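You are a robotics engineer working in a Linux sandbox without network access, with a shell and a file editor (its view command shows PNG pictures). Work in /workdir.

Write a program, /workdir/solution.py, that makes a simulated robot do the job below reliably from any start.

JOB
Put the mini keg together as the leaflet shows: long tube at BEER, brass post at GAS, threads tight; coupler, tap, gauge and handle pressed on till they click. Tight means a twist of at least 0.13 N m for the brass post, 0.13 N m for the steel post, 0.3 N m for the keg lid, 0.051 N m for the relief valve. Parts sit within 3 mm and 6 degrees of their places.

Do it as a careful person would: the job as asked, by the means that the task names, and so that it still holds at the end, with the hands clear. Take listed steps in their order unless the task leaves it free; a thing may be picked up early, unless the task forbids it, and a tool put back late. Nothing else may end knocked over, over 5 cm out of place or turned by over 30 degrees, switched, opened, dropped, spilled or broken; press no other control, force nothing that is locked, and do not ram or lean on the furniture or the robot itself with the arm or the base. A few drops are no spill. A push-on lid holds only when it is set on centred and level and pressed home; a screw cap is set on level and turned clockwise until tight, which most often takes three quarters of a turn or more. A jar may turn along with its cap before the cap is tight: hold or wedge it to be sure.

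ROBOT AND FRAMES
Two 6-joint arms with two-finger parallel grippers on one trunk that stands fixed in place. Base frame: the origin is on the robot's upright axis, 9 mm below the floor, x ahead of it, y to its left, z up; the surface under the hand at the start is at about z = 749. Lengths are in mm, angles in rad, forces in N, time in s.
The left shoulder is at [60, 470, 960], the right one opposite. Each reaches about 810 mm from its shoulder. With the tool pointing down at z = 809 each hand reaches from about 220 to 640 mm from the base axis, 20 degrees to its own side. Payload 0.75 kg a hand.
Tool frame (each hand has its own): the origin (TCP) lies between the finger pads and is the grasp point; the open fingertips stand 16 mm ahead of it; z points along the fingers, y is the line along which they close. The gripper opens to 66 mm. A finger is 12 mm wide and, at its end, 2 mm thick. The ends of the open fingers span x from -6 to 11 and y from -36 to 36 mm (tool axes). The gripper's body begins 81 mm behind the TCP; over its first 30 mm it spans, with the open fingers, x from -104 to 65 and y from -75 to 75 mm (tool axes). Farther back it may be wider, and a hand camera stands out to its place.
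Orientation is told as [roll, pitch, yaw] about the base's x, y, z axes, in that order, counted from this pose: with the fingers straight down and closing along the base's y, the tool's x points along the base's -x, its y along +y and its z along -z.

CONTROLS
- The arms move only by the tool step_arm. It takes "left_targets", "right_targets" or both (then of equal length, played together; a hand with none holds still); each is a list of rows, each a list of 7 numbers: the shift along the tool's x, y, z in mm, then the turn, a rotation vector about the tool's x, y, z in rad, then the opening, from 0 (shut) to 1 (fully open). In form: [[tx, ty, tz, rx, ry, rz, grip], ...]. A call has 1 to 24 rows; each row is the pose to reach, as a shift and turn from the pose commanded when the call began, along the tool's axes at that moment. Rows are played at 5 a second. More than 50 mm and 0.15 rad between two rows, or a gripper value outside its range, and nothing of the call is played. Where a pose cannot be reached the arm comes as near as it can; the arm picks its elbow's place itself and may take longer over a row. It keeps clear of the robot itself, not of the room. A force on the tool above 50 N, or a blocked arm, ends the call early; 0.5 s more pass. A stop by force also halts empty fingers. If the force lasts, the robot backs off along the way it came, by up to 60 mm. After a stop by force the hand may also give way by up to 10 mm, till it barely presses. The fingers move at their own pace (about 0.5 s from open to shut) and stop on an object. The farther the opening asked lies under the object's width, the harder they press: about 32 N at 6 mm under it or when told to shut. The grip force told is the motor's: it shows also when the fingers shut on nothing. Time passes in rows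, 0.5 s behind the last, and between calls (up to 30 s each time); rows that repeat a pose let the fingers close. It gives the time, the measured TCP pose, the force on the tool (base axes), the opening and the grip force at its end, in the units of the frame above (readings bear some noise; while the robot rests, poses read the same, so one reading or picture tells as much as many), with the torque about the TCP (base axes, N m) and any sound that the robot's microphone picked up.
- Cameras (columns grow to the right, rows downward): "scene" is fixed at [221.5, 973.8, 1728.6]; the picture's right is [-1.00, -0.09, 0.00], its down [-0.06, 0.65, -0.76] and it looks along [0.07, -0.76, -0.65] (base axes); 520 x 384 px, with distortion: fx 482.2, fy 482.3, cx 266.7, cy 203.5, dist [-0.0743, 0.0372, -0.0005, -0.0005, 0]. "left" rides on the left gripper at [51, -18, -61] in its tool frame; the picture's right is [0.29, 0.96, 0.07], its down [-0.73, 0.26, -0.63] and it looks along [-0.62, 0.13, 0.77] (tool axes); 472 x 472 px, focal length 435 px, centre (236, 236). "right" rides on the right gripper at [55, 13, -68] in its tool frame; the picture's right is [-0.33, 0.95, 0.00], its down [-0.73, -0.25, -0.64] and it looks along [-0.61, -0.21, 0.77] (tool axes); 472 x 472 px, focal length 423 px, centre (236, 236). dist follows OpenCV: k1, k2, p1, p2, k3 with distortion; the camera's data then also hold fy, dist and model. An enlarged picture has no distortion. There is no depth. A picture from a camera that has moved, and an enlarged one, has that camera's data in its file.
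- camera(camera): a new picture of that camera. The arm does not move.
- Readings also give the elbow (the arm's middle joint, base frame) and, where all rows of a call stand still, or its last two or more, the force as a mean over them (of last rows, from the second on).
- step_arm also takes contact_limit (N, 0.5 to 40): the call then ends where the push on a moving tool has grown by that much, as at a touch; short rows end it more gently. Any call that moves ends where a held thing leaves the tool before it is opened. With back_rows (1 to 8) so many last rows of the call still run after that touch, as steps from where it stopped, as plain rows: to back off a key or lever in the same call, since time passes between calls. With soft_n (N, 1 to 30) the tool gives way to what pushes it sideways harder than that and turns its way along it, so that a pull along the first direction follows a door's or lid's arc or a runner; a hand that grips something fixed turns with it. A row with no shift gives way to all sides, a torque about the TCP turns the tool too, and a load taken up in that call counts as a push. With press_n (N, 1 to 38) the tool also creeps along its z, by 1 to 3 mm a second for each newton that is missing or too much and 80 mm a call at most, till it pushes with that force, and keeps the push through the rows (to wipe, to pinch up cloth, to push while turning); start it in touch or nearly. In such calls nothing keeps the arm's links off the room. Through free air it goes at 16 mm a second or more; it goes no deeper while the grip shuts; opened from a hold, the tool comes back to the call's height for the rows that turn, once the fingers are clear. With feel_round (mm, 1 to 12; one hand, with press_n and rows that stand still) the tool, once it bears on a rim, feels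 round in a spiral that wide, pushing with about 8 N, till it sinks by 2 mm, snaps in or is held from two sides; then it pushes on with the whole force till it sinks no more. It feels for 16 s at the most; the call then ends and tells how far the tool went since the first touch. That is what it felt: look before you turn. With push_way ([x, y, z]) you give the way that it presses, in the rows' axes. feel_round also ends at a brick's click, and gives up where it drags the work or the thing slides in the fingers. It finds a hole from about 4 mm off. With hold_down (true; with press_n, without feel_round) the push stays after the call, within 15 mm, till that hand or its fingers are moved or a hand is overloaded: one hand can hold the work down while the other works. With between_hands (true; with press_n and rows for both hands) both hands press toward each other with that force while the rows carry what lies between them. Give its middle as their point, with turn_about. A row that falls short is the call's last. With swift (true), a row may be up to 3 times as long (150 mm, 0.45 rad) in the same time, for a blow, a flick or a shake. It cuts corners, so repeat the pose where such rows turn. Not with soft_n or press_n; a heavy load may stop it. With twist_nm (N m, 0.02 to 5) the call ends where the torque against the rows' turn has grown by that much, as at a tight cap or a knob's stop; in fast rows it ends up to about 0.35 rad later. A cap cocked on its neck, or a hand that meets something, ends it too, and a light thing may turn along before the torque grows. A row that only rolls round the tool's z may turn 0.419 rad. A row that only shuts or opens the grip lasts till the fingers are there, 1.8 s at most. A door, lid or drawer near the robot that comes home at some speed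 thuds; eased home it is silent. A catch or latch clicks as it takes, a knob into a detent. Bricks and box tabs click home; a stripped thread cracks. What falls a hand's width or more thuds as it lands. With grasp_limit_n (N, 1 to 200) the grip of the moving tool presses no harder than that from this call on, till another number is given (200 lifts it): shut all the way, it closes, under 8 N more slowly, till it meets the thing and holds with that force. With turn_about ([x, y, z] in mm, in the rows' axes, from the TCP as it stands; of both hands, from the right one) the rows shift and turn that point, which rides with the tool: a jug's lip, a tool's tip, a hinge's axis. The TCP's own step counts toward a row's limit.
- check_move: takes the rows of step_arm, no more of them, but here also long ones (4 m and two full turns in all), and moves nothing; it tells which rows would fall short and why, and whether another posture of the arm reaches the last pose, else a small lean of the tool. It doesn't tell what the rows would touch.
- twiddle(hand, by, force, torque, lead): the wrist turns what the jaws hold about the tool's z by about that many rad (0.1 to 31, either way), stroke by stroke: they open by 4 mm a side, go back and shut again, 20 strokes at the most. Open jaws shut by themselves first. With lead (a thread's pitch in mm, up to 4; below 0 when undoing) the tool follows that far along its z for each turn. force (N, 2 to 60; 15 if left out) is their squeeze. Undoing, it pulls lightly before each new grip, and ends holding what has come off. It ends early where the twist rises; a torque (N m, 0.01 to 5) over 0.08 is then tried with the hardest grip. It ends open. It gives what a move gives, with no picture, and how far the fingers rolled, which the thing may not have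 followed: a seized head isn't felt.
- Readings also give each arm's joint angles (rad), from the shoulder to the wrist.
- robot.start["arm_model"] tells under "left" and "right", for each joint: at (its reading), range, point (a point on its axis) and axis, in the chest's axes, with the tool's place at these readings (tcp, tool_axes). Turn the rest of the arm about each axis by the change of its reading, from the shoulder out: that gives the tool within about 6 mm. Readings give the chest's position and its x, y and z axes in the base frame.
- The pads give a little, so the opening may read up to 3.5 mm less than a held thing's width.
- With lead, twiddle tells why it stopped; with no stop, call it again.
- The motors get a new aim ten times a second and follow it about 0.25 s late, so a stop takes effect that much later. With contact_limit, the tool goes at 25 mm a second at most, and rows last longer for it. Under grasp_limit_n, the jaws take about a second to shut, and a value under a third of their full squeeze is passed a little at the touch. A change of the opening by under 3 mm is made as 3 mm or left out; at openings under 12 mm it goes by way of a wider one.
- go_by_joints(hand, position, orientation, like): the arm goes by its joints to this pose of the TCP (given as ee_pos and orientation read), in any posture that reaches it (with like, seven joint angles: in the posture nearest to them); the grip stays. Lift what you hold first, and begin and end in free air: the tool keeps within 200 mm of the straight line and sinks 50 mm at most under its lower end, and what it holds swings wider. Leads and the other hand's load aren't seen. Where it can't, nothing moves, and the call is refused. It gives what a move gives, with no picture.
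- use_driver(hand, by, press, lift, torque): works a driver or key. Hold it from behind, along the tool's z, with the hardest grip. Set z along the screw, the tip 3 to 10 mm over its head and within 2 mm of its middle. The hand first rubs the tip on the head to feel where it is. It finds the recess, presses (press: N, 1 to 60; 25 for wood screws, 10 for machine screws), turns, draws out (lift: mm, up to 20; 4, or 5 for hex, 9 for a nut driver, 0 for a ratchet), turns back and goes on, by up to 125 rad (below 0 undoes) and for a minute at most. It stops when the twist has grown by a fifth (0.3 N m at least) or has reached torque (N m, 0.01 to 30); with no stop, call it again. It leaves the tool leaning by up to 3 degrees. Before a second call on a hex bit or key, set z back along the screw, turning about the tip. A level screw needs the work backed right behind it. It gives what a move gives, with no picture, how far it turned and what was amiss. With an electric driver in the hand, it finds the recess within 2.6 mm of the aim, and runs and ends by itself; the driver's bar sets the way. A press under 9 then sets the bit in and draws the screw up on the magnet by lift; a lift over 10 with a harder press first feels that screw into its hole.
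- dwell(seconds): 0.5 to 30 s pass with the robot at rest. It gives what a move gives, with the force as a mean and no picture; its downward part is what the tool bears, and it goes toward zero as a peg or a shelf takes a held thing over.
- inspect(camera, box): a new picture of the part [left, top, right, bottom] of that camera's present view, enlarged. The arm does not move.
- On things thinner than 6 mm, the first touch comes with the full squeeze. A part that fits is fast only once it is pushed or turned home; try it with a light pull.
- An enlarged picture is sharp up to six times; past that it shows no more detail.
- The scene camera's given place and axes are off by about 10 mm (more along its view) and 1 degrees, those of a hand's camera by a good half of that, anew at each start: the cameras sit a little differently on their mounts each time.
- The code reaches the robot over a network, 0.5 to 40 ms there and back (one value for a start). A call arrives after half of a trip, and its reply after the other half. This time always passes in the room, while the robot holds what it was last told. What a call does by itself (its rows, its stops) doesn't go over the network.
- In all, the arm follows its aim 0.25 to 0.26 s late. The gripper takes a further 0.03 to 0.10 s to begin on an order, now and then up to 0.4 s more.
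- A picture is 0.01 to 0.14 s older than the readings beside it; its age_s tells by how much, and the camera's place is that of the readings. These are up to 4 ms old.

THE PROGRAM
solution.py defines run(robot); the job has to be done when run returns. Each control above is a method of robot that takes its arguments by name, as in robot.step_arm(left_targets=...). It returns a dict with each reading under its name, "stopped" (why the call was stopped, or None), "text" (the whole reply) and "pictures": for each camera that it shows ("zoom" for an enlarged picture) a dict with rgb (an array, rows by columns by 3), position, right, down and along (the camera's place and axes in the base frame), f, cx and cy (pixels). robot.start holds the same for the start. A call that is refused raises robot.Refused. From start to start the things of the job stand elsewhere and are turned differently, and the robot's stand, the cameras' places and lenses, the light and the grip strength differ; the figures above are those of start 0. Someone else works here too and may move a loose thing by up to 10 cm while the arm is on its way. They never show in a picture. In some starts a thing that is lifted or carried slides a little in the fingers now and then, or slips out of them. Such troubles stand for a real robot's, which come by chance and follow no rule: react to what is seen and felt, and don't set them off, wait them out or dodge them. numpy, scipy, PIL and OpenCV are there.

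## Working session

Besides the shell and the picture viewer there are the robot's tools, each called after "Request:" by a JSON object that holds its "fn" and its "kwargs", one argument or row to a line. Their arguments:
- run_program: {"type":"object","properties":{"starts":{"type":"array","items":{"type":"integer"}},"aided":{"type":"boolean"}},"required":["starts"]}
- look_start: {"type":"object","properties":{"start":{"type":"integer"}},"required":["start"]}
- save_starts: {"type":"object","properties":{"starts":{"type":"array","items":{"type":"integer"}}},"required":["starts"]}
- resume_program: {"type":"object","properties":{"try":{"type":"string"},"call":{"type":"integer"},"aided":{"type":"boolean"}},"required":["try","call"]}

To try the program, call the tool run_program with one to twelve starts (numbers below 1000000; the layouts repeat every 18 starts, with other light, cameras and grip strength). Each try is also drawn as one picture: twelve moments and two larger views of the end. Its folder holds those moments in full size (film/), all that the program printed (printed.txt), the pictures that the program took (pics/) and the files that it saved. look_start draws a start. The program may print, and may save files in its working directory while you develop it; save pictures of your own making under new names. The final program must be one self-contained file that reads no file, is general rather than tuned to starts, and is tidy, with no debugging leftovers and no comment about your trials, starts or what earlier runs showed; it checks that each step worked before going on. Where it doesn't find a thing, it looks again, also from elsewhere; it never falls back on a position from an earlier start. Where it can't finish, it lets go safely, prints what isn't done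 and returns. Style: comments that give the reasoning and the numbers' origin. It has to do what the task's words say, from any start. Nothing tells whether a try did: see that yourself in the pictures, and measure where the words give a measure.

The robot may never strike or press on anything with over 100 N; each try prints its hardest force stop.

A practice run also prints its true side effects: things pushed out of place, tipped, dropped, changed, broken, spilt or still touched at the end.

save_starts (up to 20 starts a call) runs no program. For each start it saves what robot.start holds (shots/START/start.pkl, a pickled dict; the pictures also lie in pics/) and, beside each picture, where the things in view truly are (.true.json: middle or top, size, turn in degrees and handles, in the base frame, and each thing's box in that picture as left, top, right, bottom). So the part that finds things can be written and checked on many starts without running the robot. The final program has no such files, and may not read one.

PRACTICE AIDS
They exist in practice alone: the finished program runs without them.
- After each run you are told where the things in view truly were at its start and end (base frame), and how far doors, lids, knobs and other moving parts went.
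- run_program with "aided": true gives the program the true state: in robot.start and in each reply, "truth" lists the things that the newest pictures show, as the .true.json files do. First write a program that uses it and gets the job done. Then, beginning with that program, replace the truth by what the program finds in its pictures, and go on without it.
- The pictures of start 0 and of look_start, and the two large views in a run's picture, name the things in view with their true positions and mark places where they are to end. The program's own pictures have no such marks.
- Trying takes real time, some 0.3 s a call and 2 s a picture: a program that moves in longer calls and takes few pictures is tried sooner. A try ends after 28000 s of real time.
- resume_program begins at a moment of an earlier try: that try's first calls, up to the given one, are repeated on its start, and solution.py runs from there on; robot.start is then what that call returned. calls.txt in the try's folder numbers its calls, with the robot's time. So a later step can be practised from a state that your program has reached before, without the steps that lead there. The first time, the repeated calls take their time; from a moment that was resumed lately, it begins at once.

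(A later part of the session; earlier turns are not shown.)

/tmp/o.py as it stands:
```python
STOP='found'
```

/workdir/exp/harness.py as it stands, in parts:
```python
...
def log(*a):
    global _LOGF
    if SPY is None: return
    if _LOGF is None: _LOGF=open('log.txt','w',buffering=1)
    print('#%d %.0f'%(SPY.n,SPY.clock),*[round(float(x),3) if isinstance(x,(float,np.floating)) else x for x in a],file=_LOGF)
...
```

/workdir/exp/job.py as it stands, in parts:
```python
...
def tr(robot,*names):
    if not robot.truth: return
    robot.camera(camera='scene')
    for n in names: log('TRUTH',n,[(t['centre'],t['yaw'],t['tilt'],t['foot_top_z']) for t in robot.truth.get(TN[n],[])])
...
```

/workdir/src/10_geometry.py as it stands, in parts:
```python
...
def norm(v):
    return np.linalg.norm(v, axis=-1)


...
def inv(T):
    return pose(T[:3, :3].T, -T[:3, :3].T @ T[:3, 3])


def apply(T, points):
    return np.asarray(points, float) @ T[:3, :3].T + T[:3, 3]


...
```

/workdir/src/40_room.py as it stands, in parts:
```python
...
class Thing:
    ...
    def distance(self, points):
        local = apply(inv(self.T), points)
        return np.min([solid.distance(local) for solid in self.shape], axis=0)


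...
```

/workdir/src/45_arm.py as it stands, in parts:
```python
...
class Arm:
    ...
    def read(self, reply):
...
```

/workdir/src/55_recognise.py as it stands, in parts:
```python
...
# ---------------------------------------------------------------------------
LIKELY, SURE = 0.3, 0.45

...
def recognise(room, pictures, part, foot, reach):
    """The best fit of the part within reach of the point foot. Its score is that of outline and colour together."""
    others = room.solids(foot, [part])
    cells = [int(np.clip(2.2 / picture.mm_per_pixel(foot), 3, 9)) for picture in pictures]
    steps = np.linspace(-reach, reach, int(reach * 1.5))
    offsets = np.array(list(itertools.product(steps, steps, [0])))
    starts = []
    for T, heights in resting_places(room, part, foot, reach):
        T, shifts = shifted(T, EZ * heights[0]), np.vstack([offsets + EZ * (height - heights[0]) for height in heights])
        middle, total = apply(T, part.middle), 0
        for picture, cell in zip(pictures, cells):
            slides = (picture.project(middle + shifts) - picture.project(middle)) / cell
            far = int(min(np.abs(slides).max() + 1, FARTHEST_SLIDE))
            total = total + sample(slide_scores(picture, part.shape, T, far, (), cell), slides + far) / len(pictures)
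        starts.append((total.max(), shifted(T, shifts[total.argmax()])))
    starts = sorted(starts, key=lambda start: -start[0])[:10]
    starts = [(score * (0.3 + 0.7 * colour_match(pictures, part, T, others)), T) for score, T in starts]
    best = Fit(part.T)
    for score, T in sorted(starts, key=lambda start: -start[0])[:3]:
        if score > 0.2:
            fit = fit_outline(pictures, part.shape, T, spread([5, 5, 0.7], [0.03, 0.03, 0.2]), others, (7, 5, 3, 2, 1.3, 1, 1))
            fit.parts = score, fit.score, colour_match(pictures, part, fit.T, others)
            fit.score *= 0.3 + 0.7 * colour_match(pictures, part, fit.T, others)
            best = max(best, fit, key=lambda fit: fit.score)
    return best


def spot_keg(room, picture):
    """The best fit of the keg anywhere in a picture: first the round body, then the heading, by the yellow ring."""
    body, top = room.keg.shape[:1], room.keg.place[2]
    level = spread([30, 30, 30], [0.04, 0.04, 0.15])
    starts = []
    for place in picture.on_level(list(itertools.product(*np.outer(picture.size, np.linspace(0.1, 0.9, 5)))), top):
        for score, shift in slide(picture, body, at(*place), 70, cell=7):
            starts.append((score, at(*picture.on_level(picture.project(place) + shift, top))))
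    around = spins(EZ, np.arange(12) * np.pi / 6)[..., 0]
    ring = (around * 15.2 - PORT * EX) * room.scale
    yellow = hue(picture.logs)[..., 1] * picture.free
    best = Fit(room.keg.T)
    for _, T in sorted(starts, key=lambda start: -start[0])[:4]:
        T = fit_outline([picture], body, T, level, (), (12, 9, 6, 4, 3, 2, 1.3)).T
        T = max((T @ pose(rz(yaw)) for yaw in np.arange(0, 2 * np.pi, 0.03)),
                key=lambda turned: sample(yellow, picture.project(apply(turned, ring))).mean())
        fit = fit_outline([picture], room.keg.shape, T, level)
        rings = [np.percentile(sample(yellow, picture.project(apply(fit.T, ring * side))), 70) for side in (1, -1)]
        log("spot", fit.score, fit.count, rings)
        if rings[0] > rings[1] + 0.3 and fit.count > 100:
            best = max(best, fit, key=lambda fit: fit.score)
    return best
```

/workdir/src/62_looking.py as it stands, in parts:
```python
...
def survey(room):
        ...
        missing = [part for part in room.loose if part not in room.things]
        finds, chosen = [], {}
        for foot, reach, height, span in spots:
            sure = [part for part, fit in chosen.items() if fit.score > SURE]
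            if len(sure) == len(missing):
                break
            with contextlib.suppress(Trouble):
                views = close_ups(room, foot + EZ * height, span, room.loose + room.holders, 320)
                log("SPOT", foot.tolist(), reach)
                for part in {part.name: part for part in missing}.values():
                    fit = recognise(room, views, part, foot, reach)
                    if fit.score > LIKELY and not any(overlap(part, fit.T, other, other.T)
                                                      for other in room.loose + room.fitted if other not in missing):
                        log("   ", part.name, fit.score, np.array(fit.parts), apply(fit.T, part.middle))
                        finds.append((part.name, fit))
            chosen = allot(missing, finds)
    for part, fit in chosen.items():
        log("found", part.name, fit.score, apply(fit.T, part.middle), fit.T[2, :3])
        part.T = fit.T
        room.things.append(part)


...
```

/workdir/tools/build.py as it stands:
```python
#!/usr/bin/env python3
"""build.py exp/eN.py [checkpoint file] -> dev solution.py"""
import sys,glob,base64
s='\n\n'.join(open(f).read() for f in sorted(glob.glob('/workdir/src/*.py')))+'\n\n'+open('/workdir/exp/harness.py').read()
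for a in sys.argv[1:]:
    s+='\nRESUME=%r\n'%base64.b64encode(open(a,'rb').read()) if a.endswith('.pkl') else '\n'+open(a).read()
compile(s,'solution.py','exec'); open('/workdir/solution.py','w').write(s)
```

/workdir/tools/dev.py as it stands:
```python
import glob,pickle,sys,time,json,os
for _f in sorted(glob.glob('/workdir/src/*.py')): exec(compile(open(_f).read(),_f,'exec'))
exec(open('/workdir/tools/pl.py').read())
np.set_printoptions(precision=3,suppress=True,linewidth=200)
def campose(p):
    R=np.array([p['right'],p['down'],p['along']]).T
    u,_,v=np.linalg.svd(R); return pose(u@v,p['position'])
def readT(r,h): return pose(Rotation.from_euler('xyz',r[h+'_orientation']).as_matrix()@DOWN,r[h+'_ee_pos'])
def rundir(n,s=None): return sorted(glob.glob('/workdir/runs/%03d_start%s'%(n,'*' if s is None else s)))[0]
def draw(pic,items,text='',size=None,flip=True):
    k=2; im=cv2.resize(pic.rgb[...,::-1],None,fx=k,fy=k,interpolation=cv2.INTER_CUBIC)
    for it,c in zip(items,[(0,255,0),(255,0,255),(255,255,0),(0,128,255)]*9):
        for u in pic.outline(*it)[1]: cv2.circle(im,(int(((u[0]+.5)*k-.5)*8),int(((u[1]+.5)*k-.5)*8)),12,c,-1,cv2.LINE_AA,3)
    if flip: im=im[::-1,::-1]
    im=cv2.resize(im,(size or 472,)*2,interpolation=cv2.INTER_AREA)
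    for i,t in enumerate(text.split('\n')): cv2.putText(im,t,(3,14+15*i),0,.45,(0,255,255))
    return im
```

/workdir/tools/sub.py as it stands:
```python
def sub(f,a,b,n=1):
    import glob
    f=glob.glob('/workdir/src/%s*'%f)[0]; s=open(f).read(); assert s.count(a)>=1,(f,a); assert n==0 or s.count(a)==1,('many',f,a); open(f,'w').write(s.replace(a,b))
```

```bash
cd /workdir && grep -vE " keg (left|right)" runs/033_start3/log.txt | cut -c1-130 | head -90; grep -E "found|cal" runs/033_start7/log.txt | cut -c1-130
```

```text
#18 14 spot 0.787 300.38 [np.float32(0.98915756), np.float32(0.0664114)]
#18 14 spot 0.787 300.38 [np.float32(0.98915756), np.float32(0.0664114)]
#18 14 spot 0.787 300.38 [np.float32(0.98915756), np.float32(0.0664114)]
#18 14 spot 0.297 298.314 [np.float32(0.40409535), np.float32(0.04870572)]
#55 80 spot 0.707 294.568 [np.float32(0.8914176), np.float32(0.025230741)]
#55 80 spot 0.159 298.58 [np.float32(0.3790881), np.float32(0.02289939)]
#55 80 spot 0.136 136.26 [np.float32(0.057993032), np.float32(0.0)]
#55 80 spot 0.145 234.763 [np.float32(0.11076521), np.float32(0.06747808)]
#88 150 cal 1.125 747.369 [533.528  11.369 908.918] 0.74 [13, 13]
#89 150 CHECKPOINT cal 89
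#115 194 holder rack [0.    0.754 0.754 0.37  0.37  0.    0.    0.034 0.034] [527.759 254.126 747.866] 1.516
#115 194 holder board [0.    0.518 0.685 0.292 0.331 0.054 0.054 0.017 0.019] [ 518.103 -288.35   747.588] -1.344
#119 201 SPOT [522.9599802022411, 166.50793300838575, 747.9166303880005] 7
#119 201     poppet 0.68 [0.767 0.781 0.816] [522.878 168.607 787.946]
#123 209 SPOT [526.1592282012114, 224.92013782645466, 747.88278874959] 7
#123 209     poppet 0.708 [0.781 0.796 0.842] [526.505 227.442 788.279]
#127 218 SPOT [529.3584762001815, 283.3323426445235, 747.8489471111795] 7
#131 226 SPOT [532.5577241991517, 341.74454746259244, 747.815105472769] 7
#131 226     long tube 0.742 [0.724 0.742 1.   ] [533.276 346.315 832.634]
#136 239 SPOT [501.3778335745722, -216.00886447361154, 747.6578756438946] 36
#136 239     seal 0.618 [0.809 0.685 0.859] [ 501.894 -215.762  769.637]
#140 248 SPOT [518.1032179961298, -288.35023575144504, 747.587742241815] 36
#144 256 SPOT [534.8286024176875, -360.69160702927854, 747.5176088397354] 36
#149 268 SPOT [542.0, 460.0, 747.3687452528262] 30
#149 268     lid 0.504 [0.774 0.504 0.999] [541.072 460.2   761.863]
#154 281 SPOT [310.0, -128.0, 747.3687452528262] 30
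#154 281     tap 0.418 [0.483 0.433 0.949] [ 307.065 -131.434  763.47 ]
#158 292 SPOT [654.0, -364.0, 747.3687452528262] 30
#158 292     coupler 0.573 [0.597 0.581 0.98 ] [ 646.818 -362.717  764.037]
#162 300 SPOT [386.0, -244.0, 747.3687452528262] 30
#162 300     gauge 0.422 [0.609 0.5   0.777] [ 387.934 -230.584  757.614]
#167 313 SPOT [326.0, 44.0, 747.3687452528262] 30
#167 313     brass post 0.524 [0.534 0.685 0.663] [325.429  43.634 759.67 ]
#172 325 SPOT [462.0, -368.0, 747.3687452528262] 30
#172 325     handle 0.427 [0.271 0.578 0.625] [ 457.106 -365.105  758.794]
#177 338 SPOT [346.0, 256.0, 747.3687452528262] 30
#177 338     steel post 0.665 [0.652 0.674 0.982] [346.469 257.103 759.307]
#181 346 SPOT [398.0, 248.0, 747.3687452528262] 30
#181 346     valve 0.512 [0.457 0.704 0.611] [397.279 245.198 757.724]
#185 358 SPOT [570.0, 264.0, 747.3687452528262] 30
#189 366 SPOT [566.0, 192.0, 747.3687452528262] 30
#194 377 SPOT [610.0, 236.0, 747.3687452528262] 30
#194 377     short tube 0.749 [0.708 0.749 1.   ] [609.505 237.9   772.989]
#198 386 SPOT [570.0, 328.0, 747.3687452528262] 30
#204 400 SPOT [354.0, -136.0, 747.3687452528262] 30
#208 409 SPOT [398.0, -200.0, 747.3687452528262] 30
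#208 409     gauge 0.428 [0.518 0.514 0.762] [ 388.012 -230.61   757.629]
#212 419 SPOT [558.0, -288.0, 747.3687452528262] 30
#218 434 SPOT [494.0, 356.0, 747.3687452528262] 30
#218 434     handle 0.43 [0.222 0.607 0.583] [510.697 333.162 758.637]
#222 442 SPOT [562.0, 144.0, 747.3687452528262] 30
#228 455 SPOT [574.0, -360.0, 747.3687452528262] 30
#233 469 SPOT [526.2340233513544, 65.88284579727676, 908.9180844819623] 40
#237 477 SPOT [479.0138229683965, 4.074653170463123, 908.9180844819623] 40
#242 491 SPOT [540.8220155952101, -43.145547212494805, 908.9180844819623] 40
#249 508 SPOT [588.0422159781681, 18.662645414318828, 908.9180844819623] 40
#249 508 found short tube 0.749 [609.505 237.9   772.989] [ 0.004 -0.     1.   ]
#249 508 found long tube 0.742 [533.276 346.315 832.634] [0.005 0.014 1.   ]
#249 508 found poppet 0.708 [526.505 227.442 788.279] [ 0.004 -0.001  1.   ]
#249 508 found poppet 0.68 [522.878 168.607 787.946] [0.004 0.003 1.   ]
#249 508 found steel post 0.665 [346.469 257.103 759.307] [-1.     0.013 -0.003]
#249 508 found seal 0.618 [ 501.894 -215.762  769.637] [-0.009 -0.006  1.   ]
#249 508 found coupler 0.573 [ 646.818 -362.717  764.037] [ 0.954  0.292 -0.063]
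#249 508 found brass post 0.524 [325.429  43.634 759.67 ] [-1.     0.005 -0.007]
#249 508 found valve 0.512 [397.279 245.198 757.724] [-1.    -0.001  0.006]
#249 508 found lid 0.504 [541.072 460.2   761.863] [-0.025  0.014  1.   ]
#249 508 found handle 0.43 [510.697 333.162 758.637] [-0.998  0.     0.06 ]
#249 508 found gauge 0.428 [ 388.012 -230.61   757.629] [ 0.005  1.    -0.001]
#249 508 found tap 0.418 [ 307.065 -131.434  763.47 ] [ 0.966  0.248 -0.065]
#250 513 CHECKPOINT found 250
#88 148 cal 1.121 734.531 [320.172  39.823 895.526] 0.869 [13, 13]
#89 149 CHECKPOINT cal 89
#187 357 found long tube 0.839 [533.255 379.535 819.421] [0.001 0.005 1.   ]
#187 357 found short tube 0.776 [325.347 325.132 760.719] [0.012 0.005 1.   ]
#187 357 found poppet 0.681 [567.635 206.424 775.285] [ 0.002 -0.003  1.   ]
#187 357 found poppet 0.644 [556.675 264.092 775.032] [0.004 0.002 1.   ]
#187 357 found steel post 0.632 [431.226 259.911 746.895] [-1.     0.009  0.016]
#187 357 found coupler 0.623 [575.005  64.066 750.701] [ 0.936  0.348 -0.058]
#187 357 found seal 0.601 [ 488.606 -167.964  756.848] [-0.015  0.006  1.   ]
#187 357 found gauge 0.577 [ 417.237 -192.968  744.686] [0.015 1.    0.015]
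#187 357 found tap 0.552 [ 321.676 -371.908  750.521] [ 0.966  0.249 -0.072]
#187 357 found handle 0.548 [ 415.413 -123.408  746.328] [-0.998  0.     0.068]
#187 357 found brass post 0.502 [371.39  238.043 753.29 ] [-0.01   0.008  1.   ]
#187 357 found valve 0.495 [323.764 240.829 745.315] [-1.     0.002  0.02 ]
#187 357 found lid 0.481 [313.316 411.035 748.751] [ 0.005 -0.021  1.   ]
#188 361 CHECKPOINT found 188
```

```bash
cd /workdir && cat tools/pics.py; python3 tools/pics.py 33:3 4 300 168-172 213-218
```

```text
#!/usr/bin/env python3
"""pics.py RUN[:start] cols size calls... [-o] -> /tmp/m.png ; pictures by CALL number (a-b ranges); -o overlays the model as believed at the time"""
exec(open('/workdir/tools/dev.py').read())
def load_run(spec):
    d=rundir(*map(int,str(spec).split(':'))); calls,looks=pickle.load(open(d+'/calls.pkl','rb'))
    files=sorted(glob.glob(d+'/pics/*_zoom.png'),key=lambda f:int(os.path.basename(f).split('_')[0]))
    ns=[c[0] for c in calls if c[1]=='inspect']; F=dict(zip(ns,files[-len(ns):] if ns else []))
    return d,{c[0]:c for c in calls},looks,F
def get_pic(looks,F,n):
    L=looks[n]; p=Picture(dict(rgb=cv2.imread(F[n])[...,::-1].copy(),f=L['f'],cx=L['centre'][0]+.5,cy=L['centre'][1]+.5),L['camera'])
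    for finger in fingers(L['width']): p.cover(apply(L['tool'],np.vstack([finger[:4],finger[:4]+1.4*(finger[4:]-finger[:4])])))
    return p
if __name__=='__main__' and 'pics.py' in sys.argv[0]:
    d,C,looks,F=load_run(sys.argv[1]); ims=[]
    for a in sys.argv[4:]:
        if a=='-o': continue
        r=list(map(int,a.split('-')))
        for n in sorted(F):
            if r[0]<=n<=r[-1] and n in looks:
                L=looks[n]; p=get_pic(looks,F,n); it=[(placed(SHAPES[k],np.eye(4),L['scale']),T) for k,T,h in L['things'] if k in SHAPES] if '-o' in sys.argv else []
                ims.append(draw(p,it,'%d %s'%(n,L['side']),int(sys.argv[3])))
    grid(ims,int(sys.argv[2])); print(len(ims))
4
```

View /tmp/m.png

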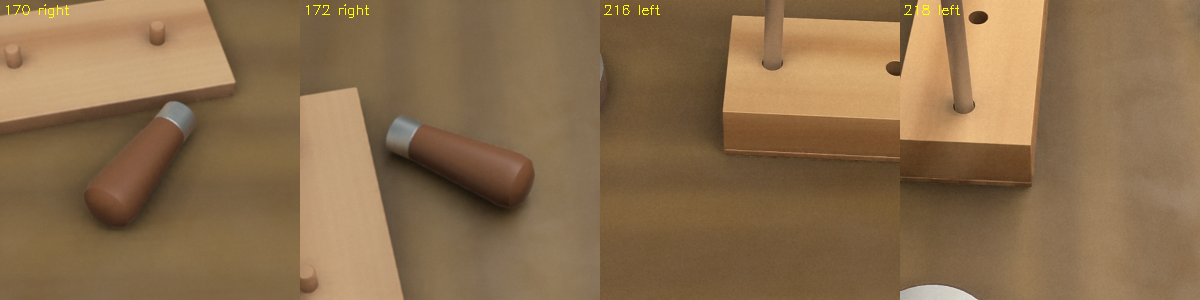

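```bash
cd /workdir && python3 - <<'E'
exec(open('tools/sub.py').read())
sub('55','''            best = max(best, fit, key=lambda fit: fit.score)
    return best


def spot_keg''','''            # The rack's brown sides and edges can pass for a part that would lie inside it.
            upper = apply(fit.T, part.skin[part.skin[:, 2] > (0.7 * part.length if fit.T[2, 2] > 0.9 else 0)][::10])
            if all(holder.shape[0].distance(apply(inv(holder.T), upper)).min() > -3 for holder in room.holders):
                best = max(best, fit, key=lambda fit: fit.score)
    return best


def spot_keg''')
sub('55','LIKELY, SURE = 0.3, 0.45','LIKELY, SURE = 0.27, 0.38')
sub('55','''        log("spot", fit.score, fit.count, rings)
''','')
sub('62','''                    if fit.score > LIKELY and not any(''','''                    if fit.score > 0.15:
                        log("   ", part.name, fit.score, np.array(fit.parts), fit.count, apply(fit.T, part.middle))
                    if fit.score > LIKELY and not any(''')
sub('62','''                        log("   ", part.name, fit.score, np.array(fit.parts), apply(fit.T, part.middle))
''','')
sub('62','log("SPOT", foot.tolist(), reach)','log("SPOT", foot.round(1).tolist(), reach)')
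E
python3 tools/build.py exp/job.py /tmp/o.py
```

```text
(no output)
```

Request:
{"fn": "run_program", "kwargs": {
  "starts": [0,1,2,4,5,6,8,9],
  "aided": true
}}

```text
start 0: the program ran to its end; ended at 711 s after 343 calls; force stops 0; side effects: none; picture: runs/034_start0/film.png
truly, at the start (base frame, mm): mini keg middle [440.0, -117.0, 830.0], turned -115.0 degrees; short gas tube middle [617.0, 46.0, 772.0], turned -85.0 degrees; poppet middle [507.0, 101.0, 785.0], turned 74.0 degrees; long dip tube middle [471.0, 200.0, 825.0], turned -150.0 degrees; poppet middle [525.0, 52.0, 785.0], turned 25.0 degrees; lid seal middle [447.0, -370.0, 769.0], turned -97.0 degrees; brass post middle [279.0, 132.0, 760.0], turned -163.0 degrees; gas coupler middle [519.0, -444.0, 761.0], turned 103.0 degrees; steel post middle [264.0, 30.0, 760.0], turned 171.0 degrees; beer tap middle [270.0, -129.0, 759.0], turned 132.0 degrees; keg lid middle [285.0, 212.0, 761.0], turned 82.0 degrees; relief valve middle [448.0, 286.0, 758.0], turned -124.0 degrees; pressure gauge middle [558.0, -328.0, 758.0], turned 26.0 degrees; tap handle middle [384.0, -333.0, 759.0], turned 155.0 degrees; tube rack middle [499.0, 124.0, 764.0], turned -70.0 degrees; drying board middle [438.0, -436.0, 759.0], turned -97.0 degrees
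truly, at the end (base frame, mm): mini keg middle [440.0, -117.0, 830.0], turned -115.0 degrees; short gas tube middle [617.0, 46.0, 772.0], turned -85.0 degrees; poppet middle [507.0, 101.0, 785.0], turned 74.0 degrees; long dip tube middle [471.0, 200.0, 825.0], turned -150.0 degrees; poppet middle [525.0, 52.0, 785.0], turned 25.0 degrees; lid seal middle [447.0, -370.0, 769.0], turned -97.0 degrees; brass post middle [279.0, 132.0, 760.0], turned -163.0 degrees; gas coupler middle [519.0, -444.0, 761.0], turned 103.0 degrees; steel post middle [264.0, 30.0, 760.0], turned 171.0 degrees; beer tap middle [270.0, -129.0, 759.0], turned 132.0 degrees; keg lid middle [285.0, 212.0, 761.0], turned 82.0 degrees; relief valve middle [448.0, 286.0, 758.0], turned -124.0 degrees; pressure gauge middle [558.0, -328.0, 758.0], turned 26.0 degrees; tap handle middle [384.0, -333.0, 759.0], turned 155.0 degrees; mini keg leaflet middle [718.0, -380.0, 887.0], turned -102.0 degrees; drying board middle [438.0, -436.0, 759.0], turned -97.0 degrees
calls 343 clock 711.3 cpu 106 wall 547

start 1: the program ran to its end; ended at 553 s after 254 calls; force stops 0; side effects: none; picture: runs/034_start1/film.png
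truly, at the start (base frame, mm): mini keg middle [402.0, -98.0, 826.0], turned -84.0 degrees; short gas tube middle [643.0, 76.0, 764.0], turned 89.0 degrees; poppet middle [585.0, 1.0, 778.0], turned -24.0 degrees; long dip tube middle [574.0, 113.0, 821.0], turned 50.0 degrees; poppet middle [591.0, -55.0, 778.0], turned 49.0 degrees; lid seal middle [477.0, -346.0, 761.0], turned -91.0 degrees; brass post middle [378.0, 120.0, 751.0], turned 166.0 degrees; gas coupler middle [390.0, -596.0, 753.0], turned -70.0 degrees; steel post middle [285.0, 48.0, 751.0], turned -103.0 degrees; beer tap middle [266.0, -339.0, 750.0], turned 38.0 degrees; keg lid middle [420.0, 279.0, 753.0], turned 59.0 degrees; relief valve middle [406.0, 55.0, 750.0], turned 114.0 degrees; pressure gauge middle [549.0, -478.0, 749.0], turned -138.0 degrees; tap handle middle [266.0, -436.0, 750.0], turned 125.0 degrees; tube rack middle [583.0, 26.0, 755.0], turned -84.0 degrees
truly, at the end (base frame, mm): mini keg middle [402.0, -98.0, 826.0], turned -84.0 degrees; short gas tube middle [643.0, 76.0, 764.0], turned 89.0 degrees; poppet middle [585.0, 1.0, 778.0], turned -24.0 degrees; long dip tube middle [574.0, 113.0, 821.0], turned 50.0 degrees; poppet middle [591.0, -55.0, 778.0], turned 49.0 degrees; lid seal middle [477.0, -346.0, 761.0], turned -91.0 degrees; brass post middle [378.0, 120.0, 751.0], turned 166.0 degrees; gas coupler middle [390.0, -596.0, 753.0], turned -70.0 degrees; steel post middle [285.0, 48.0, 751.0], turned -103.0 degrees; beer tap middle [266.0, -339.0, 750.0], turned 38.0 degrees; keg lid middle [420.0, 279.0, 753.0], turned 59.0 degrees; relief valve middle [406.0, 55.0, 750.0], turned 114.0 degrees; pressure gauge middle [549.0, -478.0, 749.0], turned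 -138.0 degrees; tap handle middle [266.0, -436.0, 750.0], turned 125.0 degrees; drying board middle [476.0, -418.0, 750.0], turned -91.0 degrees; mini keg leaflet middle [725.0, -459.0, 878.0], turned -84.0 degrees
calls 254 clock 553.0 cpu 111 wall 458

start 2: the program ran to its end; ended at 369 s after 179 calls; force stops 0; side effects: none; picture: runs/034_start2/film.png
truly, at the start (base frame, mm): mini keg middle [411.0, -19.0, 812.0], turned -140.0 degrees; short gas tube middle [456.0, 328.0, 758.0], turned -140.0 degrees; long dip tube middle [467.0, 380.0, 807.0], turned 155.0 degrees; lid seal middle [506.0, -168.0, 751.0], turned -94.0 degrees; brass post middle [351.0, 130.0, 742.0], turned -147.0 degrees; gas coupler middle [253.0, -197.0, 744.0], turned 154.0 degrees; steel post middle [297.0, 156.0, 742.0], turned -178.0 degrees; beer tap middle [296.0, -329.0, 742.0], turned -23.0 degrees; relief valve middle [521.0, -306.0, 750.0], turned -67.0 degrees; pressure gauge middle [270.0, 281.0, 740.0], turned -55.0 degrees; tap handle middle [490.0, -418.0, 741.0], turned -20.0 degrees; tube rack middle [450.0, 300.0, 746.0], turned -102.0 degrees; drying board middle [501.0, -235.0, 741.0], turned -94.0 degrees
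truly, at the end (base frame, mm): mini keg middle [411.0, -19.0, 812.0], turned -140.0 degrees; short gas tube middle [456.0, 328.0, 758.0], turned -140.0 degrees; long dip tube middle [467.0, 380.0, 807.0], turned 155.0 degrees; lid seal middle [506.0, -168.0, 751.0], turned -94.0 degrees; brass post middle [351.0, 130.0, 742.0], turned -147.0 degrees; gas coupler middle [253.0, -197.0, 744.0], turned 154.0 degrees; steel post middle [297.0, 156.0, 742.0], turned -178.0 degrees; beer tap middle [296.0, -329.0, 742.0], turned -23.0 degrees; keg lid middle [208.0, 207.0, 744.0], turned 167.0 degrees; relief valve middle [521.0, -306.0, 750.0], turned -67.0 degrees; pressure gauge middle [270.0, 281.0, 740.0], turned -55.0 degrees; tap handle middle [490.0, -418.0, 741.0], turned -20.0 degrees; tube rack middle [450.0, 300.0, 746.0], turned -102.0 degrees
calls 179 clock 368.9 cpu 60 wall 316

start 4: the program ran to its end; ended at 524 s after 249 calls; force stops 0; side effects: none; picture: runs/034_start4/film.png
truly, at the start (base frame, mm): mini keg middle [507.0, 41.0, 814.0], turned -4.0 degrees; short gas tube middle [546.0, 306.0, 754.0], turned -67.0 degrees; poppet middle [493.0, 278.0, 768.0], turned -135.0 degrees; long dip tube middle [463.0, 382.0, 809.0], turned -6.0 degrees; poppet middle [508.0, 226.0, 768.0], turned 69.0 degrees; lid seal middle [486.0, -159.0, 751.0], turned -88.0 degrees; brass post middle [400.0, 331.0, 742.0], turned 146.0 degrees; gas coupler middle [458.0, -403.0, 744.0], turned -2.0 degrees; steel post middle [326.0, 141.0, 742.0], turned -68.0 degrees; beer tap middle [581.0, -227.0, 741.0], turned 82.0 degrees; keg lid middle [289.0, 404.0, 744.0], turned 165.0 degrees; relief valve middle [437.0, 480.0, 741.0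], turned 175.0 degrees; pressure gauge middle [565.0, -409.0, 740.0], turned -141.0 degrees; tap handle middle [411.0, -267.0, 741.0], turned -58.0 degrees; drying board middle [489.0, -228.0, 741.0], turned -88.0 degrees; tube rack middle [486.0, 302.0, 746.0], turned -74.0 degrees
truly, at the end (base frame, mm): mini keg middle [507.0, 41.0, 814.0], turned -4.0 degrees; short gas tube middle [546.0, 306.0, 754.0], turned -67.0 degrees; poppet middle [493.0, 278.0, 768.0], turned -135.0 degrees; long dip tube middle [463.0, 382.0, 809.0], turned -6.0 degrees; poppet middle [508.0, 226.0, 768.0], turned 69.0 degrees; lid seal middle [486.0, -159.0, 751.0], turned -88.0 degrees; brass post middle [400.0, 331.0, 742.0], turned 146.0 degrees; gas coupler middle [458.0, -403.0, 744.0], turned -2.0 degrees; steel post middle [326.0, 141.0, 742.0], turned -68.0 degrees; keg lid middle [289.0, 404.0, 744.0], turned 165.0 degrees; relief valve middle [437.0, 480.0, 741.0], turned 175.0 degrees; pressure gauge middle [565.0, -409.0, 740.0], turned -141.0 degrees; tap handle middle [411.0, -267.0, 741.0], turned -58.0 degrees; mini keg leaflet middle [758.0, -206.0, 860.0], turned -86.0 degrees; tube rack middle [486.0, 302.0, 746.0], turned -74.0 degrees; drying board middle [489.0, -228.0, 741.0], turned -88.0 degrees
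calls 249 clock 523.5 cpu 94 wall 433

start 5: the program ran to its end; ended at 720 s after 380 calls; force stops 0; side effects: none; picture: runs/034_start5/film.png
truly, at the start (base frame, mm): mini keg middle [319.0, 143.0, 825.0], turned -105.0 degrees; short gas tube middle [305.0, 414.0, 761.0], turned 95.0 degrees; poppet middle [590.0, 301.0, 776.0], turned -106.0 degrees; long dip tube middle [630.0, 409.0, 819.0], turned 53.0 degrees; poppet middle [570.0, 248.0, 776.0], turned -50.0 degrees; lid seal middle [413.0, -66.0, 758.0], turned -99.0 degrees; brass post middle [459.0, 320.0, 748.0], turned -123.0 degrees; gas coupler middle [258.0, -29.0, 750.0], turned -165.0 degrees; steel post middle [457.0, 424.0, 748.0], turned 66.0 degrees; beer tap middle [337.0, -323.0, 748.0], turned -23.0 degrees; keg lid middle [283.0, 521.0, 750.0], turned 162.0 degrees; relief valve middle [256.0, 336.0, 747.0], turned -4.0 degrees; pressure gauge middle [338.0, -110.0, 746.0], turned 74.0 degrees; tap handle middle [485.0, -157.0, 748.0], turned -169.0 degrees; drying board middle [401.0, -139.0, 747.0], turned -99.0 degrees
truly, at the end (base frame, mm): mini keg middle [319.0, 143.0, 825.0], turned -105.0 degrees; short gas tube middle [305.0, 414.0, 761.0], turned 95.0 degrees; poppet middle [590.0, 301.0, 776.0], turned -106.0 degrees; long dip tube middle [630.0, 409.0, 819.0], turned 53.0 degrees; poppet middle [570.0, 248.0, 776.0], turned -50.0 degrees; lid seal middle [413.0, -66.0, 758.0], turned -99.0 degrees; brass post middle [459.0, 320.0, 748.0], turned -123.0 degrees; gas coupler middle [258.0, -29.0, 750.0], turned -165.0 degrees; steel post middle [457.0, 424.0, 748.0], turned 66.0 degrees; beer tap middle [337.0, -323.0, 748.0],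 turned -23.0 degrees; relief valve middle [256.0, 336.0, 747.0], turned -4.0 degrees; pressure gauge middle [338.0, -110.0, 746.0], turned 74.0 degrees; tap handle middle [485.0, -157.0, 748.0], turned -169.0 degrees; drying board middle [401.0, -139.0, 747.0], turned -99.0 degrees
calls 380 clock 720.4 cpu 95 wall 528

start 6: the program ran to its end; ended at 463 s after 220 calls; force stops 0; side effects: none; picture: runs/034_start6/film.png
truly, at the start (base frame, mm): mini keg middle [397.0, -79.0, 828.0], turned -3.0 degrees; short gas tube middle [527.0, 195.0, 766.0], turned 8.0 degrees; poppet middle [565.0, 129.0, 781.0], turned 128.0 degrees; long dip tube middle [571.0, 241.0, 823.0], turned -124.0 degrees; poppet middle [562.0, 73.0, 781.0], turned -177.0 degrees; lid seal middle [537.0, -373.0, 763.0], turned -93.0 degrees; brass post middle [310.0, 89.0, 753.0], turned 19.0 degrees; gas coupler middle [416.0, -289.0, 755.0], turned -106.0 degrees; steel post middle [635.0, -108.0, 753.0], turned 69.0 degrees; beer tap middle [316.0, -262.0, 753.0], turned 151.0 degrees; keg lid middle [345.0, 282.0, 755.0], turned 112.0 degrees; relief valve middle [354.0, 178.0, 752.0], turned 122.0 degrees; pressure gauge middle [526.0, -263.0, 751.0], turned -111.0 degrees; tap handle middle [399.0, -420.0, 753.0], turned 176.0 degrees; tube rack middle [566.0, 154.0, 758.0], turned -93.0 degrees; drying board middle [533.0, -444.0, 752.0], turned -93.0 degrees
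truly, at the end (base frame, mm): mini keg middle [397.0, -79.0, 828.0], turned -3.0 degrees; short gas tube middle [527.0, 195.0, 766.0], turned 8.0 degrees; poppet middle [565.0, 129.0, 781.0], turned 128.0 degrees; long dip tube middle [571.0, 241.0, 823.0], turned -124.0 degrees; poppet middle [562.0, 73.0, 781.0], turned -177.0 degrees; lid seal middle [537.0, -373.0, 763.0], turned -93.0 degrees; brass post middle [310.0, 89.0, 753.0], turned 19.0 degrees; gas coupler middle [416.0, -289.0, 755.0], turned -106.0 degrees; steel post middle [635.0, -108.0, 753.0], turned 69.0 degrees; beer tap middle [316.0, -262.0, 753.0], turned 151.0 degrees; keg lid middle [345.0, 282.0, 755.0], turned 112.0 degrees; relief valve middle [354.0, 178.0, 752.0], turned 122.0 degrees; pressure gauge middle [526.0, -263.0, 751.0], turned -111.0 degrees; tap handle middle [399.0, -420.0, 753.0], turned 176.0 degrees; drying board middle [533.0, -444.0, 752.0], turned -93.0 degrees
calls 220 clock 463.0 cpu 85 wall 388

start 8: the program ran to its end; ended at 390 s after 194 calls; force stops 0; side effects: none; picture: runs/034_start8/film.png
truly, at the start (base frame, mm): mini keg middle [425.0, -139.0, 815.0], turned 12.0 degrees; short gas tube middle [660.0, 63.0, 756.0], turned -74.0 degrees; poppet middle [480.0, 142.0, 770.0], turned -61.0 degrees; long dip tube middle [562.0, 210.0, 810.0], turned -108.0 degrees; poppet middle [439.0, 107.0, 770.0], turned -113.0 degrees; lid seal middle [411.0, -343.0, 753.0], turned -105.0 degrees; brass post middle [297.0, -19.0, 744.0], turned 100.0 degrees; gas coupler middle [489.0, -357.0, 746.0], turned -112.0 degrees; steel post middle [389.0, 76.0, 744.0], turned -150.0 degrees; beer tap middle [462.0, -497.0, 743.0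], turned -24.0 degrees; keg lid middle [410.0, 276.0, 745.0], turned -97.0 degrees; relief valve middle [292.0, 93.0, 743.0], turned 34.0 degrees; pressure gauge middle [246.0, -586.0, 742.0], turned 53.0 degrees; tap handle middle [409.0, -556.0, 743.0], turned -43.0 degrees; drying board middle [393.0, -408.0, 743.0], turned -105.0 degrees; tube rack middle [499.0, 157.0, 748.0], turned -140.0 degrees
truly, at the end (base frame, mm): mini keg middle [425.0, -139.0, 815.0], turned 12.0 degrees; short gas tube middle [660.0, 63.0, 756.0], turned -74.0 degrees; poppet middle [480.0, 142.0, 770.0], turned -61.0 degrees; long dip tube middle [562.0, 210.0, 810.0], turned -108.0 degrees; poppet middle [439.0, 107.0, 770.0], turned -113.0 degrees; lid seal middle [411.0, -343.0, 753.0], turned -105.0 degrees; brass post middle [297.0, -19.0, 744.0], turned 100.0 degrees; gas coupler middle [489.0, -357.0, 746.0], turned -112.0 degrees; steel post middle [389.0, 76.0, 744.0], turned -150.0 degrees; beer tap middle [462.0, -497.0, 743.0], turned -24.0 degrees; keg lid middle [410.0, 276.0, 745.0], turned -97.0 degrees; relief valve middle [292.0, 93.0, 743.0], turned 34.0 degrees; pressure gauge middle [246.0, -586.0, 742.0], turned 53.0 degrees; tap handle middle [409.0, -556.0, 743.0], turned -43.0 degrees; drying board middle [393.0, -408.0, 743.0], turned -105.0 degrees; tube rack middle [499.0, 157.0, 748.0], turned -140.0 degrees
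calls 194 clock 390.1 cpu 67 wall 332

start 9: the program ran to its end; ended at 378 s after 187 calls; force stops 0; side effects: none; picture: runs/034_start9/film.png
truly, at the start (base frame, mm): mini keg middle [515.0, -3.0, 830.0], turned -101.0 degrees; short gas tube middle [732.0, 255.0, 769.0], turned 118.0 degrees; poppet middle [516.0, 197.0, 783.0], turned -76.0 degrees; long dip tube middle [538.0, 304.0, 825.0], turned -127.0 degrees; poppet middle [505.0, 144.0, 783.0], turned 30.0 degrees; lid seal middle [522.0, -236.0, 766.0], turned -75.0 degrees; brass post middle [427.0, 120.0, 757.0], turned -178.0 degrees; gas coupler middle [359.0, 112.0, 759.0], turned -18.0 degrees; steel post middle [379.0, 181.0, 757.0], turned -120.0 degrees; beer tap middle [384.0, -251.0, 756.0], turned 17.0 degrees; keg lid middle [411.0, 425.0, 759.0], turned 110.0 degrees; relief valve middle [294.0, 35.0, 756.0], turned -143.0 degrees; pressure gauge middle [290.0, -74.0, 755.0], turned -125.0 degrees; tap handle middle [368.0, -328.0, 756.0], turned -101.0 degrees; tube rack middle [521.0, 222.0, 761.0], turned -102.0 degrees
truly, at the end (base frame, mm): mini keg middle [515.0, -3.0, 830.0], turned -101.0 degrees; short gas tube middle [732.0, 255.0, 769.0], turned 118.0 degrees; poppet middle [516.0, 197.0, 783.0], turned -76.0 degrees; long dip tube middle [538.0, 304.0, 825.0], turned -127.0 degrees; poppet middle [505.0, 144.0, 783.0], turned 30.0 degrees; brass post middle [427.0, 120.0, 757.0], turned -178.0 degrees; gas coupler middle [359.0, 112.0, 759.0], turned -18.0 degrees; steel post middle [379.0, 181.0, 757.0], turned -120.0 degrees; beer tap middle [384.0, -251.0, 756.0], turned 17.0 degrees; keg lid middle [411.0, 425.0, 759.0],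 turned 110.0 degrees; relief valve middle [294.0, 35.0, 756.0], turned -143.0 degrees; pressure gauge middle [290.0, -74.0, 755.0], turned -125.0 degrees; tap handle middle [368.0, -328.0, 756.0], turned -101.0 degrees; tube rack middle [521.0, 222.0, 761.0], turned -102.0 degrees; mini keg leaflet middle [744.0, -184.0, 877.0], turned -96.0 degrees; drying board middle [540.0, -303.0, 756.0], turned -75.0 degrees
calls 187 clock 378.2 cpu 64 wall 317
```

```bash
cd /workdir && cat tools/ck.py; cat > tools/fnd.py <<'E'
import sys,re,glob,pickle,numpy as np
L=pickle.load(open('/workdir/exp/lay.pkl','rb'))
TN={'short gas tube':'short tube','long dip tube':'long tube','poppet':'poppet','brass post':'brass post','steel post':'steel post','lid seal':'seal','keg lid':'lid','relief valve':'valve','gas coupler':'coupler','beer tap':'tap','pressure gauge':'gauge','tap handle':'handle'}
for d in sorted(sum([glob.glob('/workdir/runs/%03d_start*'%int(a)) for a in sys.argv[1:]],[])):
    s=int(d.split('start')[1]); U=[(TN[t['name']],np.array(t['centre'])) for t in L[s%18] if t['name'] in TN]; true={}; false=[]; n=0; tr=[]
    for l in open(d+'/log.txt'):
        if 'CHECKPOINT found' in l: break
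        n+='SPOT' in l
        if 'TROUBLE' in l: tr.append(l.strip()[:90])
        m=re.match(r'#(\d+) \d+     (\D+) ([\d.]+) (\[.*?\]) ([\d.]+ )?\[(.*)\]',l)
        if m:
            p=np.array(m[6].split(),float); sc=float(m[3]); k=[i for i,(a,c) in enumerate(U) if a==m[2] and np.linalg.norm(c-p)<22]
            if k: true[k[0]]=max(true.get(k[0],(0,)),(sc,m[1],m[4]))
            else: false.append((sc,m[2],m[1],m[5]))
    print(s,'spots',n,'weak',[(a,true.get(i)) for i,(a,c) in enumerate(U) if true.get(i,(0,))[0]<.42],'false',sorted(false)[::-1][:3],tr)
E
python3 tools/fnd.py 34
```

```text
exec(open('/workdir/tools/pics.py').read()); exec(open('/workdir/exp/harness.py').read())
def ck(path): return loads(open('/workdir/runs/'+path,'rb').read())[1]
0 spots 43 weak [('poppet', (0.292, '279', '[0.493 0.494 0.416]')), ('handle', (0.362, '215', '[0.322 0.562 0.491]'))] false [(0.379, 'coupler', '148', '363.824 '), (0.36, 'short tube', '319', '51.291 '), (0.351, 'steel post', '148', '300.806 ')] ['#242 516 TROUBLE several parts are not found']
1 spots 31 weak [('seal', (0.417, '136', '[0.739 0.469 0.843]')), ('brass post', (0.368, '179', '[0.485 0.563 0.505]')), ('tap', None)] false [(0.415, 'tap', '206', '428.926 '), (0.381, 'tap', '166', '437.437 '), (0.368, 'long tube', '228', '135.688 ')] []
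2 spots 14 weak [] false [(0.404, 'coupler', '160', '285.966 '), (0.355, 'steel post', '170', '282.133 '), (0.264, 'tap', '149', '391.009 ')] []
4 spots 27 weak [('gauge', (0.352, '169', '[0.534 0.423 0.759]'))] false [(0.299, 'coupler', '165', '377.335 '), (0.296, 'steel post', '175', '298.735 '), (0.268, 'tap', '161', '399.426 ')] []
5 spots 17 weak [('brass post', (0.402, '364', '[0.386 0.718 0.372]')), ('handle', (0.41, '379', '[0.287 0.56  0.615]'))] false [(0.352, 'coupler', '338', '368.196 '), (0.318, 'tap', '342', '437.745 '), (0.308, 'steel post', '364', '318.883 ')] ['#92 164 TROUBLE the views of the keg disagree', '#180 326 TROUBLE the views of the keg disagree']
6 spots 22 weak [('coupler', (0.4, '162', '[0.676 0.417 0.943]'))] false [(0.427, 'long tube', '206', '163.192 '), (0.419, 'long tube', '210', '160.319 '), (0.331, 'short tube', '210', '179.224 ')] []
8 spots 16 weak [] false [(0.371, 'tap', '162', '389.307 '), (0.364, 'coupler', '158', '333.213 '), (0.363, 'steel post', '171', '276.941 ')] []
9 spots 16 weak [('brass post', (0.415, '174', '[0.384 0.722 0.393]'))] false [(0.357, 'steel post', '174', '295.943 '), (0.355, 'coupler', '161', '355.431 '), (0.322, 'tap', '156', '400.83 ')] []
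```

```bash
cd /workdir && grep -E "holder|found|cal" runs/034_start0/log.txt | cut -c1-130; grep -E " tap |holder" runs/034_start1/log.txt | cut -c1-130;  grep -E " keg |cal" runs/034_start5/log.txt | cut -c1-110 | head -30; grep -h " cal 1" runs/034_start*/log.txt
```

```text
#88 156 cal 1.003 748.94 [ 437.214 -119.178  892.984] 0.733 [13, 13]
#89 157 CHECKPOINT cal 89
#115 194 holder rack [0.    0.342 0.342 0.073 0.073 0.109 0.109 0.068 0.068] [ 436.361 -435.53   748.611] 1.443
#115 194 holder board [0.    0.553 0.714 0.084 0.093] [ 436.645 -437.796  749.128] -1.698
#242 516 found steel post 0.646 [260.995  26.977 759.877] [-1.    -0.009 -0.002]
#242 516 found coupler 0.558 [ 520.698 -451.007  763.475] [ 0.927  0.37  -0.061]
#242 516 found valve 0.505 [444.285 284.165 758.159] [-1.     0.     0.006]
#242 516 found seal 0.472 [ 445.03  -371.948  769.134] [-0.009  0.008  1.   ]
#242 516 found lid 0.471 [281.168 210.497 761.165] [-0.025 -0.012  1.   ]
#242 516 found brass post 0.434 [275.616 129.897 759.437] [-1.    -0.016  0.009]
#242 516 found tap 0.432 [ 280.188 -140.776  763.451] [ 0.964  0.257 -0.063]
#242 516 found gauge 0.428 [ 555.737 -329.436  758.999] [0.007 1.    0.022]
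#242 516 found handle 0.362 [ 382.012 -334.41   758.688] [-0.998 -0.     0.059]
#242 516 found short tube 0.278 [614.861  46.144 771.107] [0.026 0.007 1.   ]
#242 516 TROUBLE several parts are not found 
#271 562 holder rack [0.    0.84  0.84  0.3   0.3   0.111 0.111 0.06  0.06 ] [495.33  121.905 749.304] 1.926
#271 562 holder board [0.    0.525 0.664 0.217 0.226 0.1   0.092] [ 436.547 -438.025  749.546] -1.698
#342 710 found long tube 0.738 [467.029 197.706 825.45 ] [ 0.001 -0.004  1.   ]
#342 710 found short tube 0.458 [614.029  45.503 771.679] [0.013 0.003 1.   ]
#342 710 found poppet 0.423 [521.962  50.363 785.515] [ 0.004 -0.004  1.   ]
#342 710 found poppet 0.292 [504.068  99.016 785.499] [ 0.003 -0.006  1.   ]
#343 711 CHECKPOINT found 343
#112 195 holder rack [0.    0.741 0.741 0.287 0.287 0.056 0.056 0.039 0.039] [575.822  22.939 740.664] 1.663
#112 195 holder board [0.    0.517 0.674 0.238 0.234 0.042 0.043 0.051 0.04 ] [ 465.589 -421.288  740.738] -1.588
#162 318     tap 0.344 [0.344 0.509 0.537] 418.228 [ 375.564 -592.524  756.449]
#166 329     tap 0.381 [0.484 0.401 0.927] 437.437 [ 246.197 -354.774  756.732]
#206 429     tap 0.415 [0.408 0.443 0.911] 428.926 [ 246.323 -354.495  756.907]
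#253 549 found tap 0.415 [ 246.323 -354.495  756.907] [ 0.966  0.251 -0.062]
#18 14 keg left 0.0 0 [0. 0. 0. 0. 0. 0.]
#20 16 keg left 0.0 0 [0. 0. 0. 0. 0. 0.]
#22 19 keg left 0.76 271.202 [-144.065  119.155    4.082   -0.062   -0.041   -1.8  ]
#24 22 keg left 0.813 355.755 [ 0.739  1.084 -3.992  0.01  -0.     0.   ]
#26 26 keg left 0.838 401.322 [-0.802 -2.325  0.759 -0.004 -0.006  0.002]
#30 33 keg left 0.858 428.854 [ 0.478 -0.507  0.01   0.002 -0.002  0.   ]
#32 38 keg left 0.761 364.029 [-0.833 -0.123 -1.548 -0.001  0.004  0.001]
#34 42 keg left 0.815 388.276 [-0.655  1.181 -0.037 -0.001  0.001  0.002]
#38 51 keg left 0.811 359.385 [-0.096  0.357 -0.027  0.002 -0.001 -0.001]
#40 55 keg left 0.874 433.588 [ 0.152  0.068 -0.022  0.001 -0.    -0.   ]
#42 58 keg left 0.838 381.936 [ 0.162 -0.004 -0.301 -0.002 -0.     0.001]
#44 63 keg left 0.728 341.217 [-0.021  0.529 -0.895  0.001  0.004  0.001]
#48 71 keg left 0.872 422.087 [-0.455 -0.03   0.368  0.    -0.001  0.   ]
#50 76 keg left 0.833 396.509 [ 0.162 -0.267  0.986 -0.004  0.001  0.002]
#52 80 keg left 0.806 408.174 [-0.288  0.16   0.313  0.001 -0.003 -0.002]
#57 92 keg right 0.684 254.169 [ -7.433  -7.978 -30.009  -0.05    0.066  -0.041]
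#59 94 keg right 0.821 399.376 [-2.249  3.511  3.248  0.002  0.001  0.009]
#61 98 keg right 0.754 356.17 [ 4.094  1.409  1.584 -0.002  0.    -0.002]
#64 105 keg right 0.784 402.431 [  9.407 -10.957  -3.204  -0.006  -0.008  -0.009]
#66 111 keg right 0.68 357.918 [ 6.342 -2.472  0.761  0.004  0.007  0.   ]
#68 114 keg right 0.689 356.813 [ 2.798 -0.825  1.791  0.003  0.009  0.002]
#72 120 keg right 0.831 395.562 [-0.953  0.357 -0.12   0.001  0.001  0.004]
#74 123 keg right 0.837 435.537 [ 0.603  0.807 -1.149 -0.005  0.002 -0.002]
#77 134 keg right 0.775 334.722 [-1.071  0.837  0.031 -0.003 -0.001  0.001]
#81 141 keg right 0.825 417.627 [ 0.941  0.056 -0.176  0.001  0.002 -0.   ]
#85 148 keg right 0.717 342.4 [ 0.131 -0.58  -0.352  0.001 -0.002 -0.001]
#87 152 keg right 0.859 442.682 [-0.019 -0.453  0.606  0.002 -0.001 -0.001]
#89 156 keg right 0.701 349.447 [ 0.006 -0.445  0.515 -0.     0.001 -0.001]
#92 164 cal 1.092 737.502 [316.207 149.131 894.36 ] 2.135 [13, 13]
#92 164 TROUBLE the views of the keg disagree 
#88 156 cal 1.003 748.94 [ 437.214 -119.178  892.984] 0.733 [13, 13]
#85 154 cal 1.081 740.115 [ 393.845 -101.047  895.325] 0.986 [13, 13]
#88 164 cal 1.005 732.555 [413.221 -18.835 876.814] 0.765 [13, 13]
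#91 156 cal 1.032 731.256 [504.888  39.472 879.515] 0.6 [13, 13]
#92 164 cal 1.092 737.502 [316.207 149.131 894.36 ] 2.135 [13, 13]
#180 326 cal 1.091 737.4 [315.815 149.241 894.11 ] 2.297 [13, 13]
#272 493 cal 1.097 736.648 [316.152 146.811 894.208] 1.436 [13, 13]
#92 167 cal 1.075 742.42 [398.051 -83.271 896.813] 0.708 [13, 13]
#88 144 cal 1.019 732.12 [ 434.29  -135.245  878.429] 1.254 [13, 13]
#90 162 cal 1.046 745.589 [517.416   1.87  895.771] 0.646 [13, 13]
```

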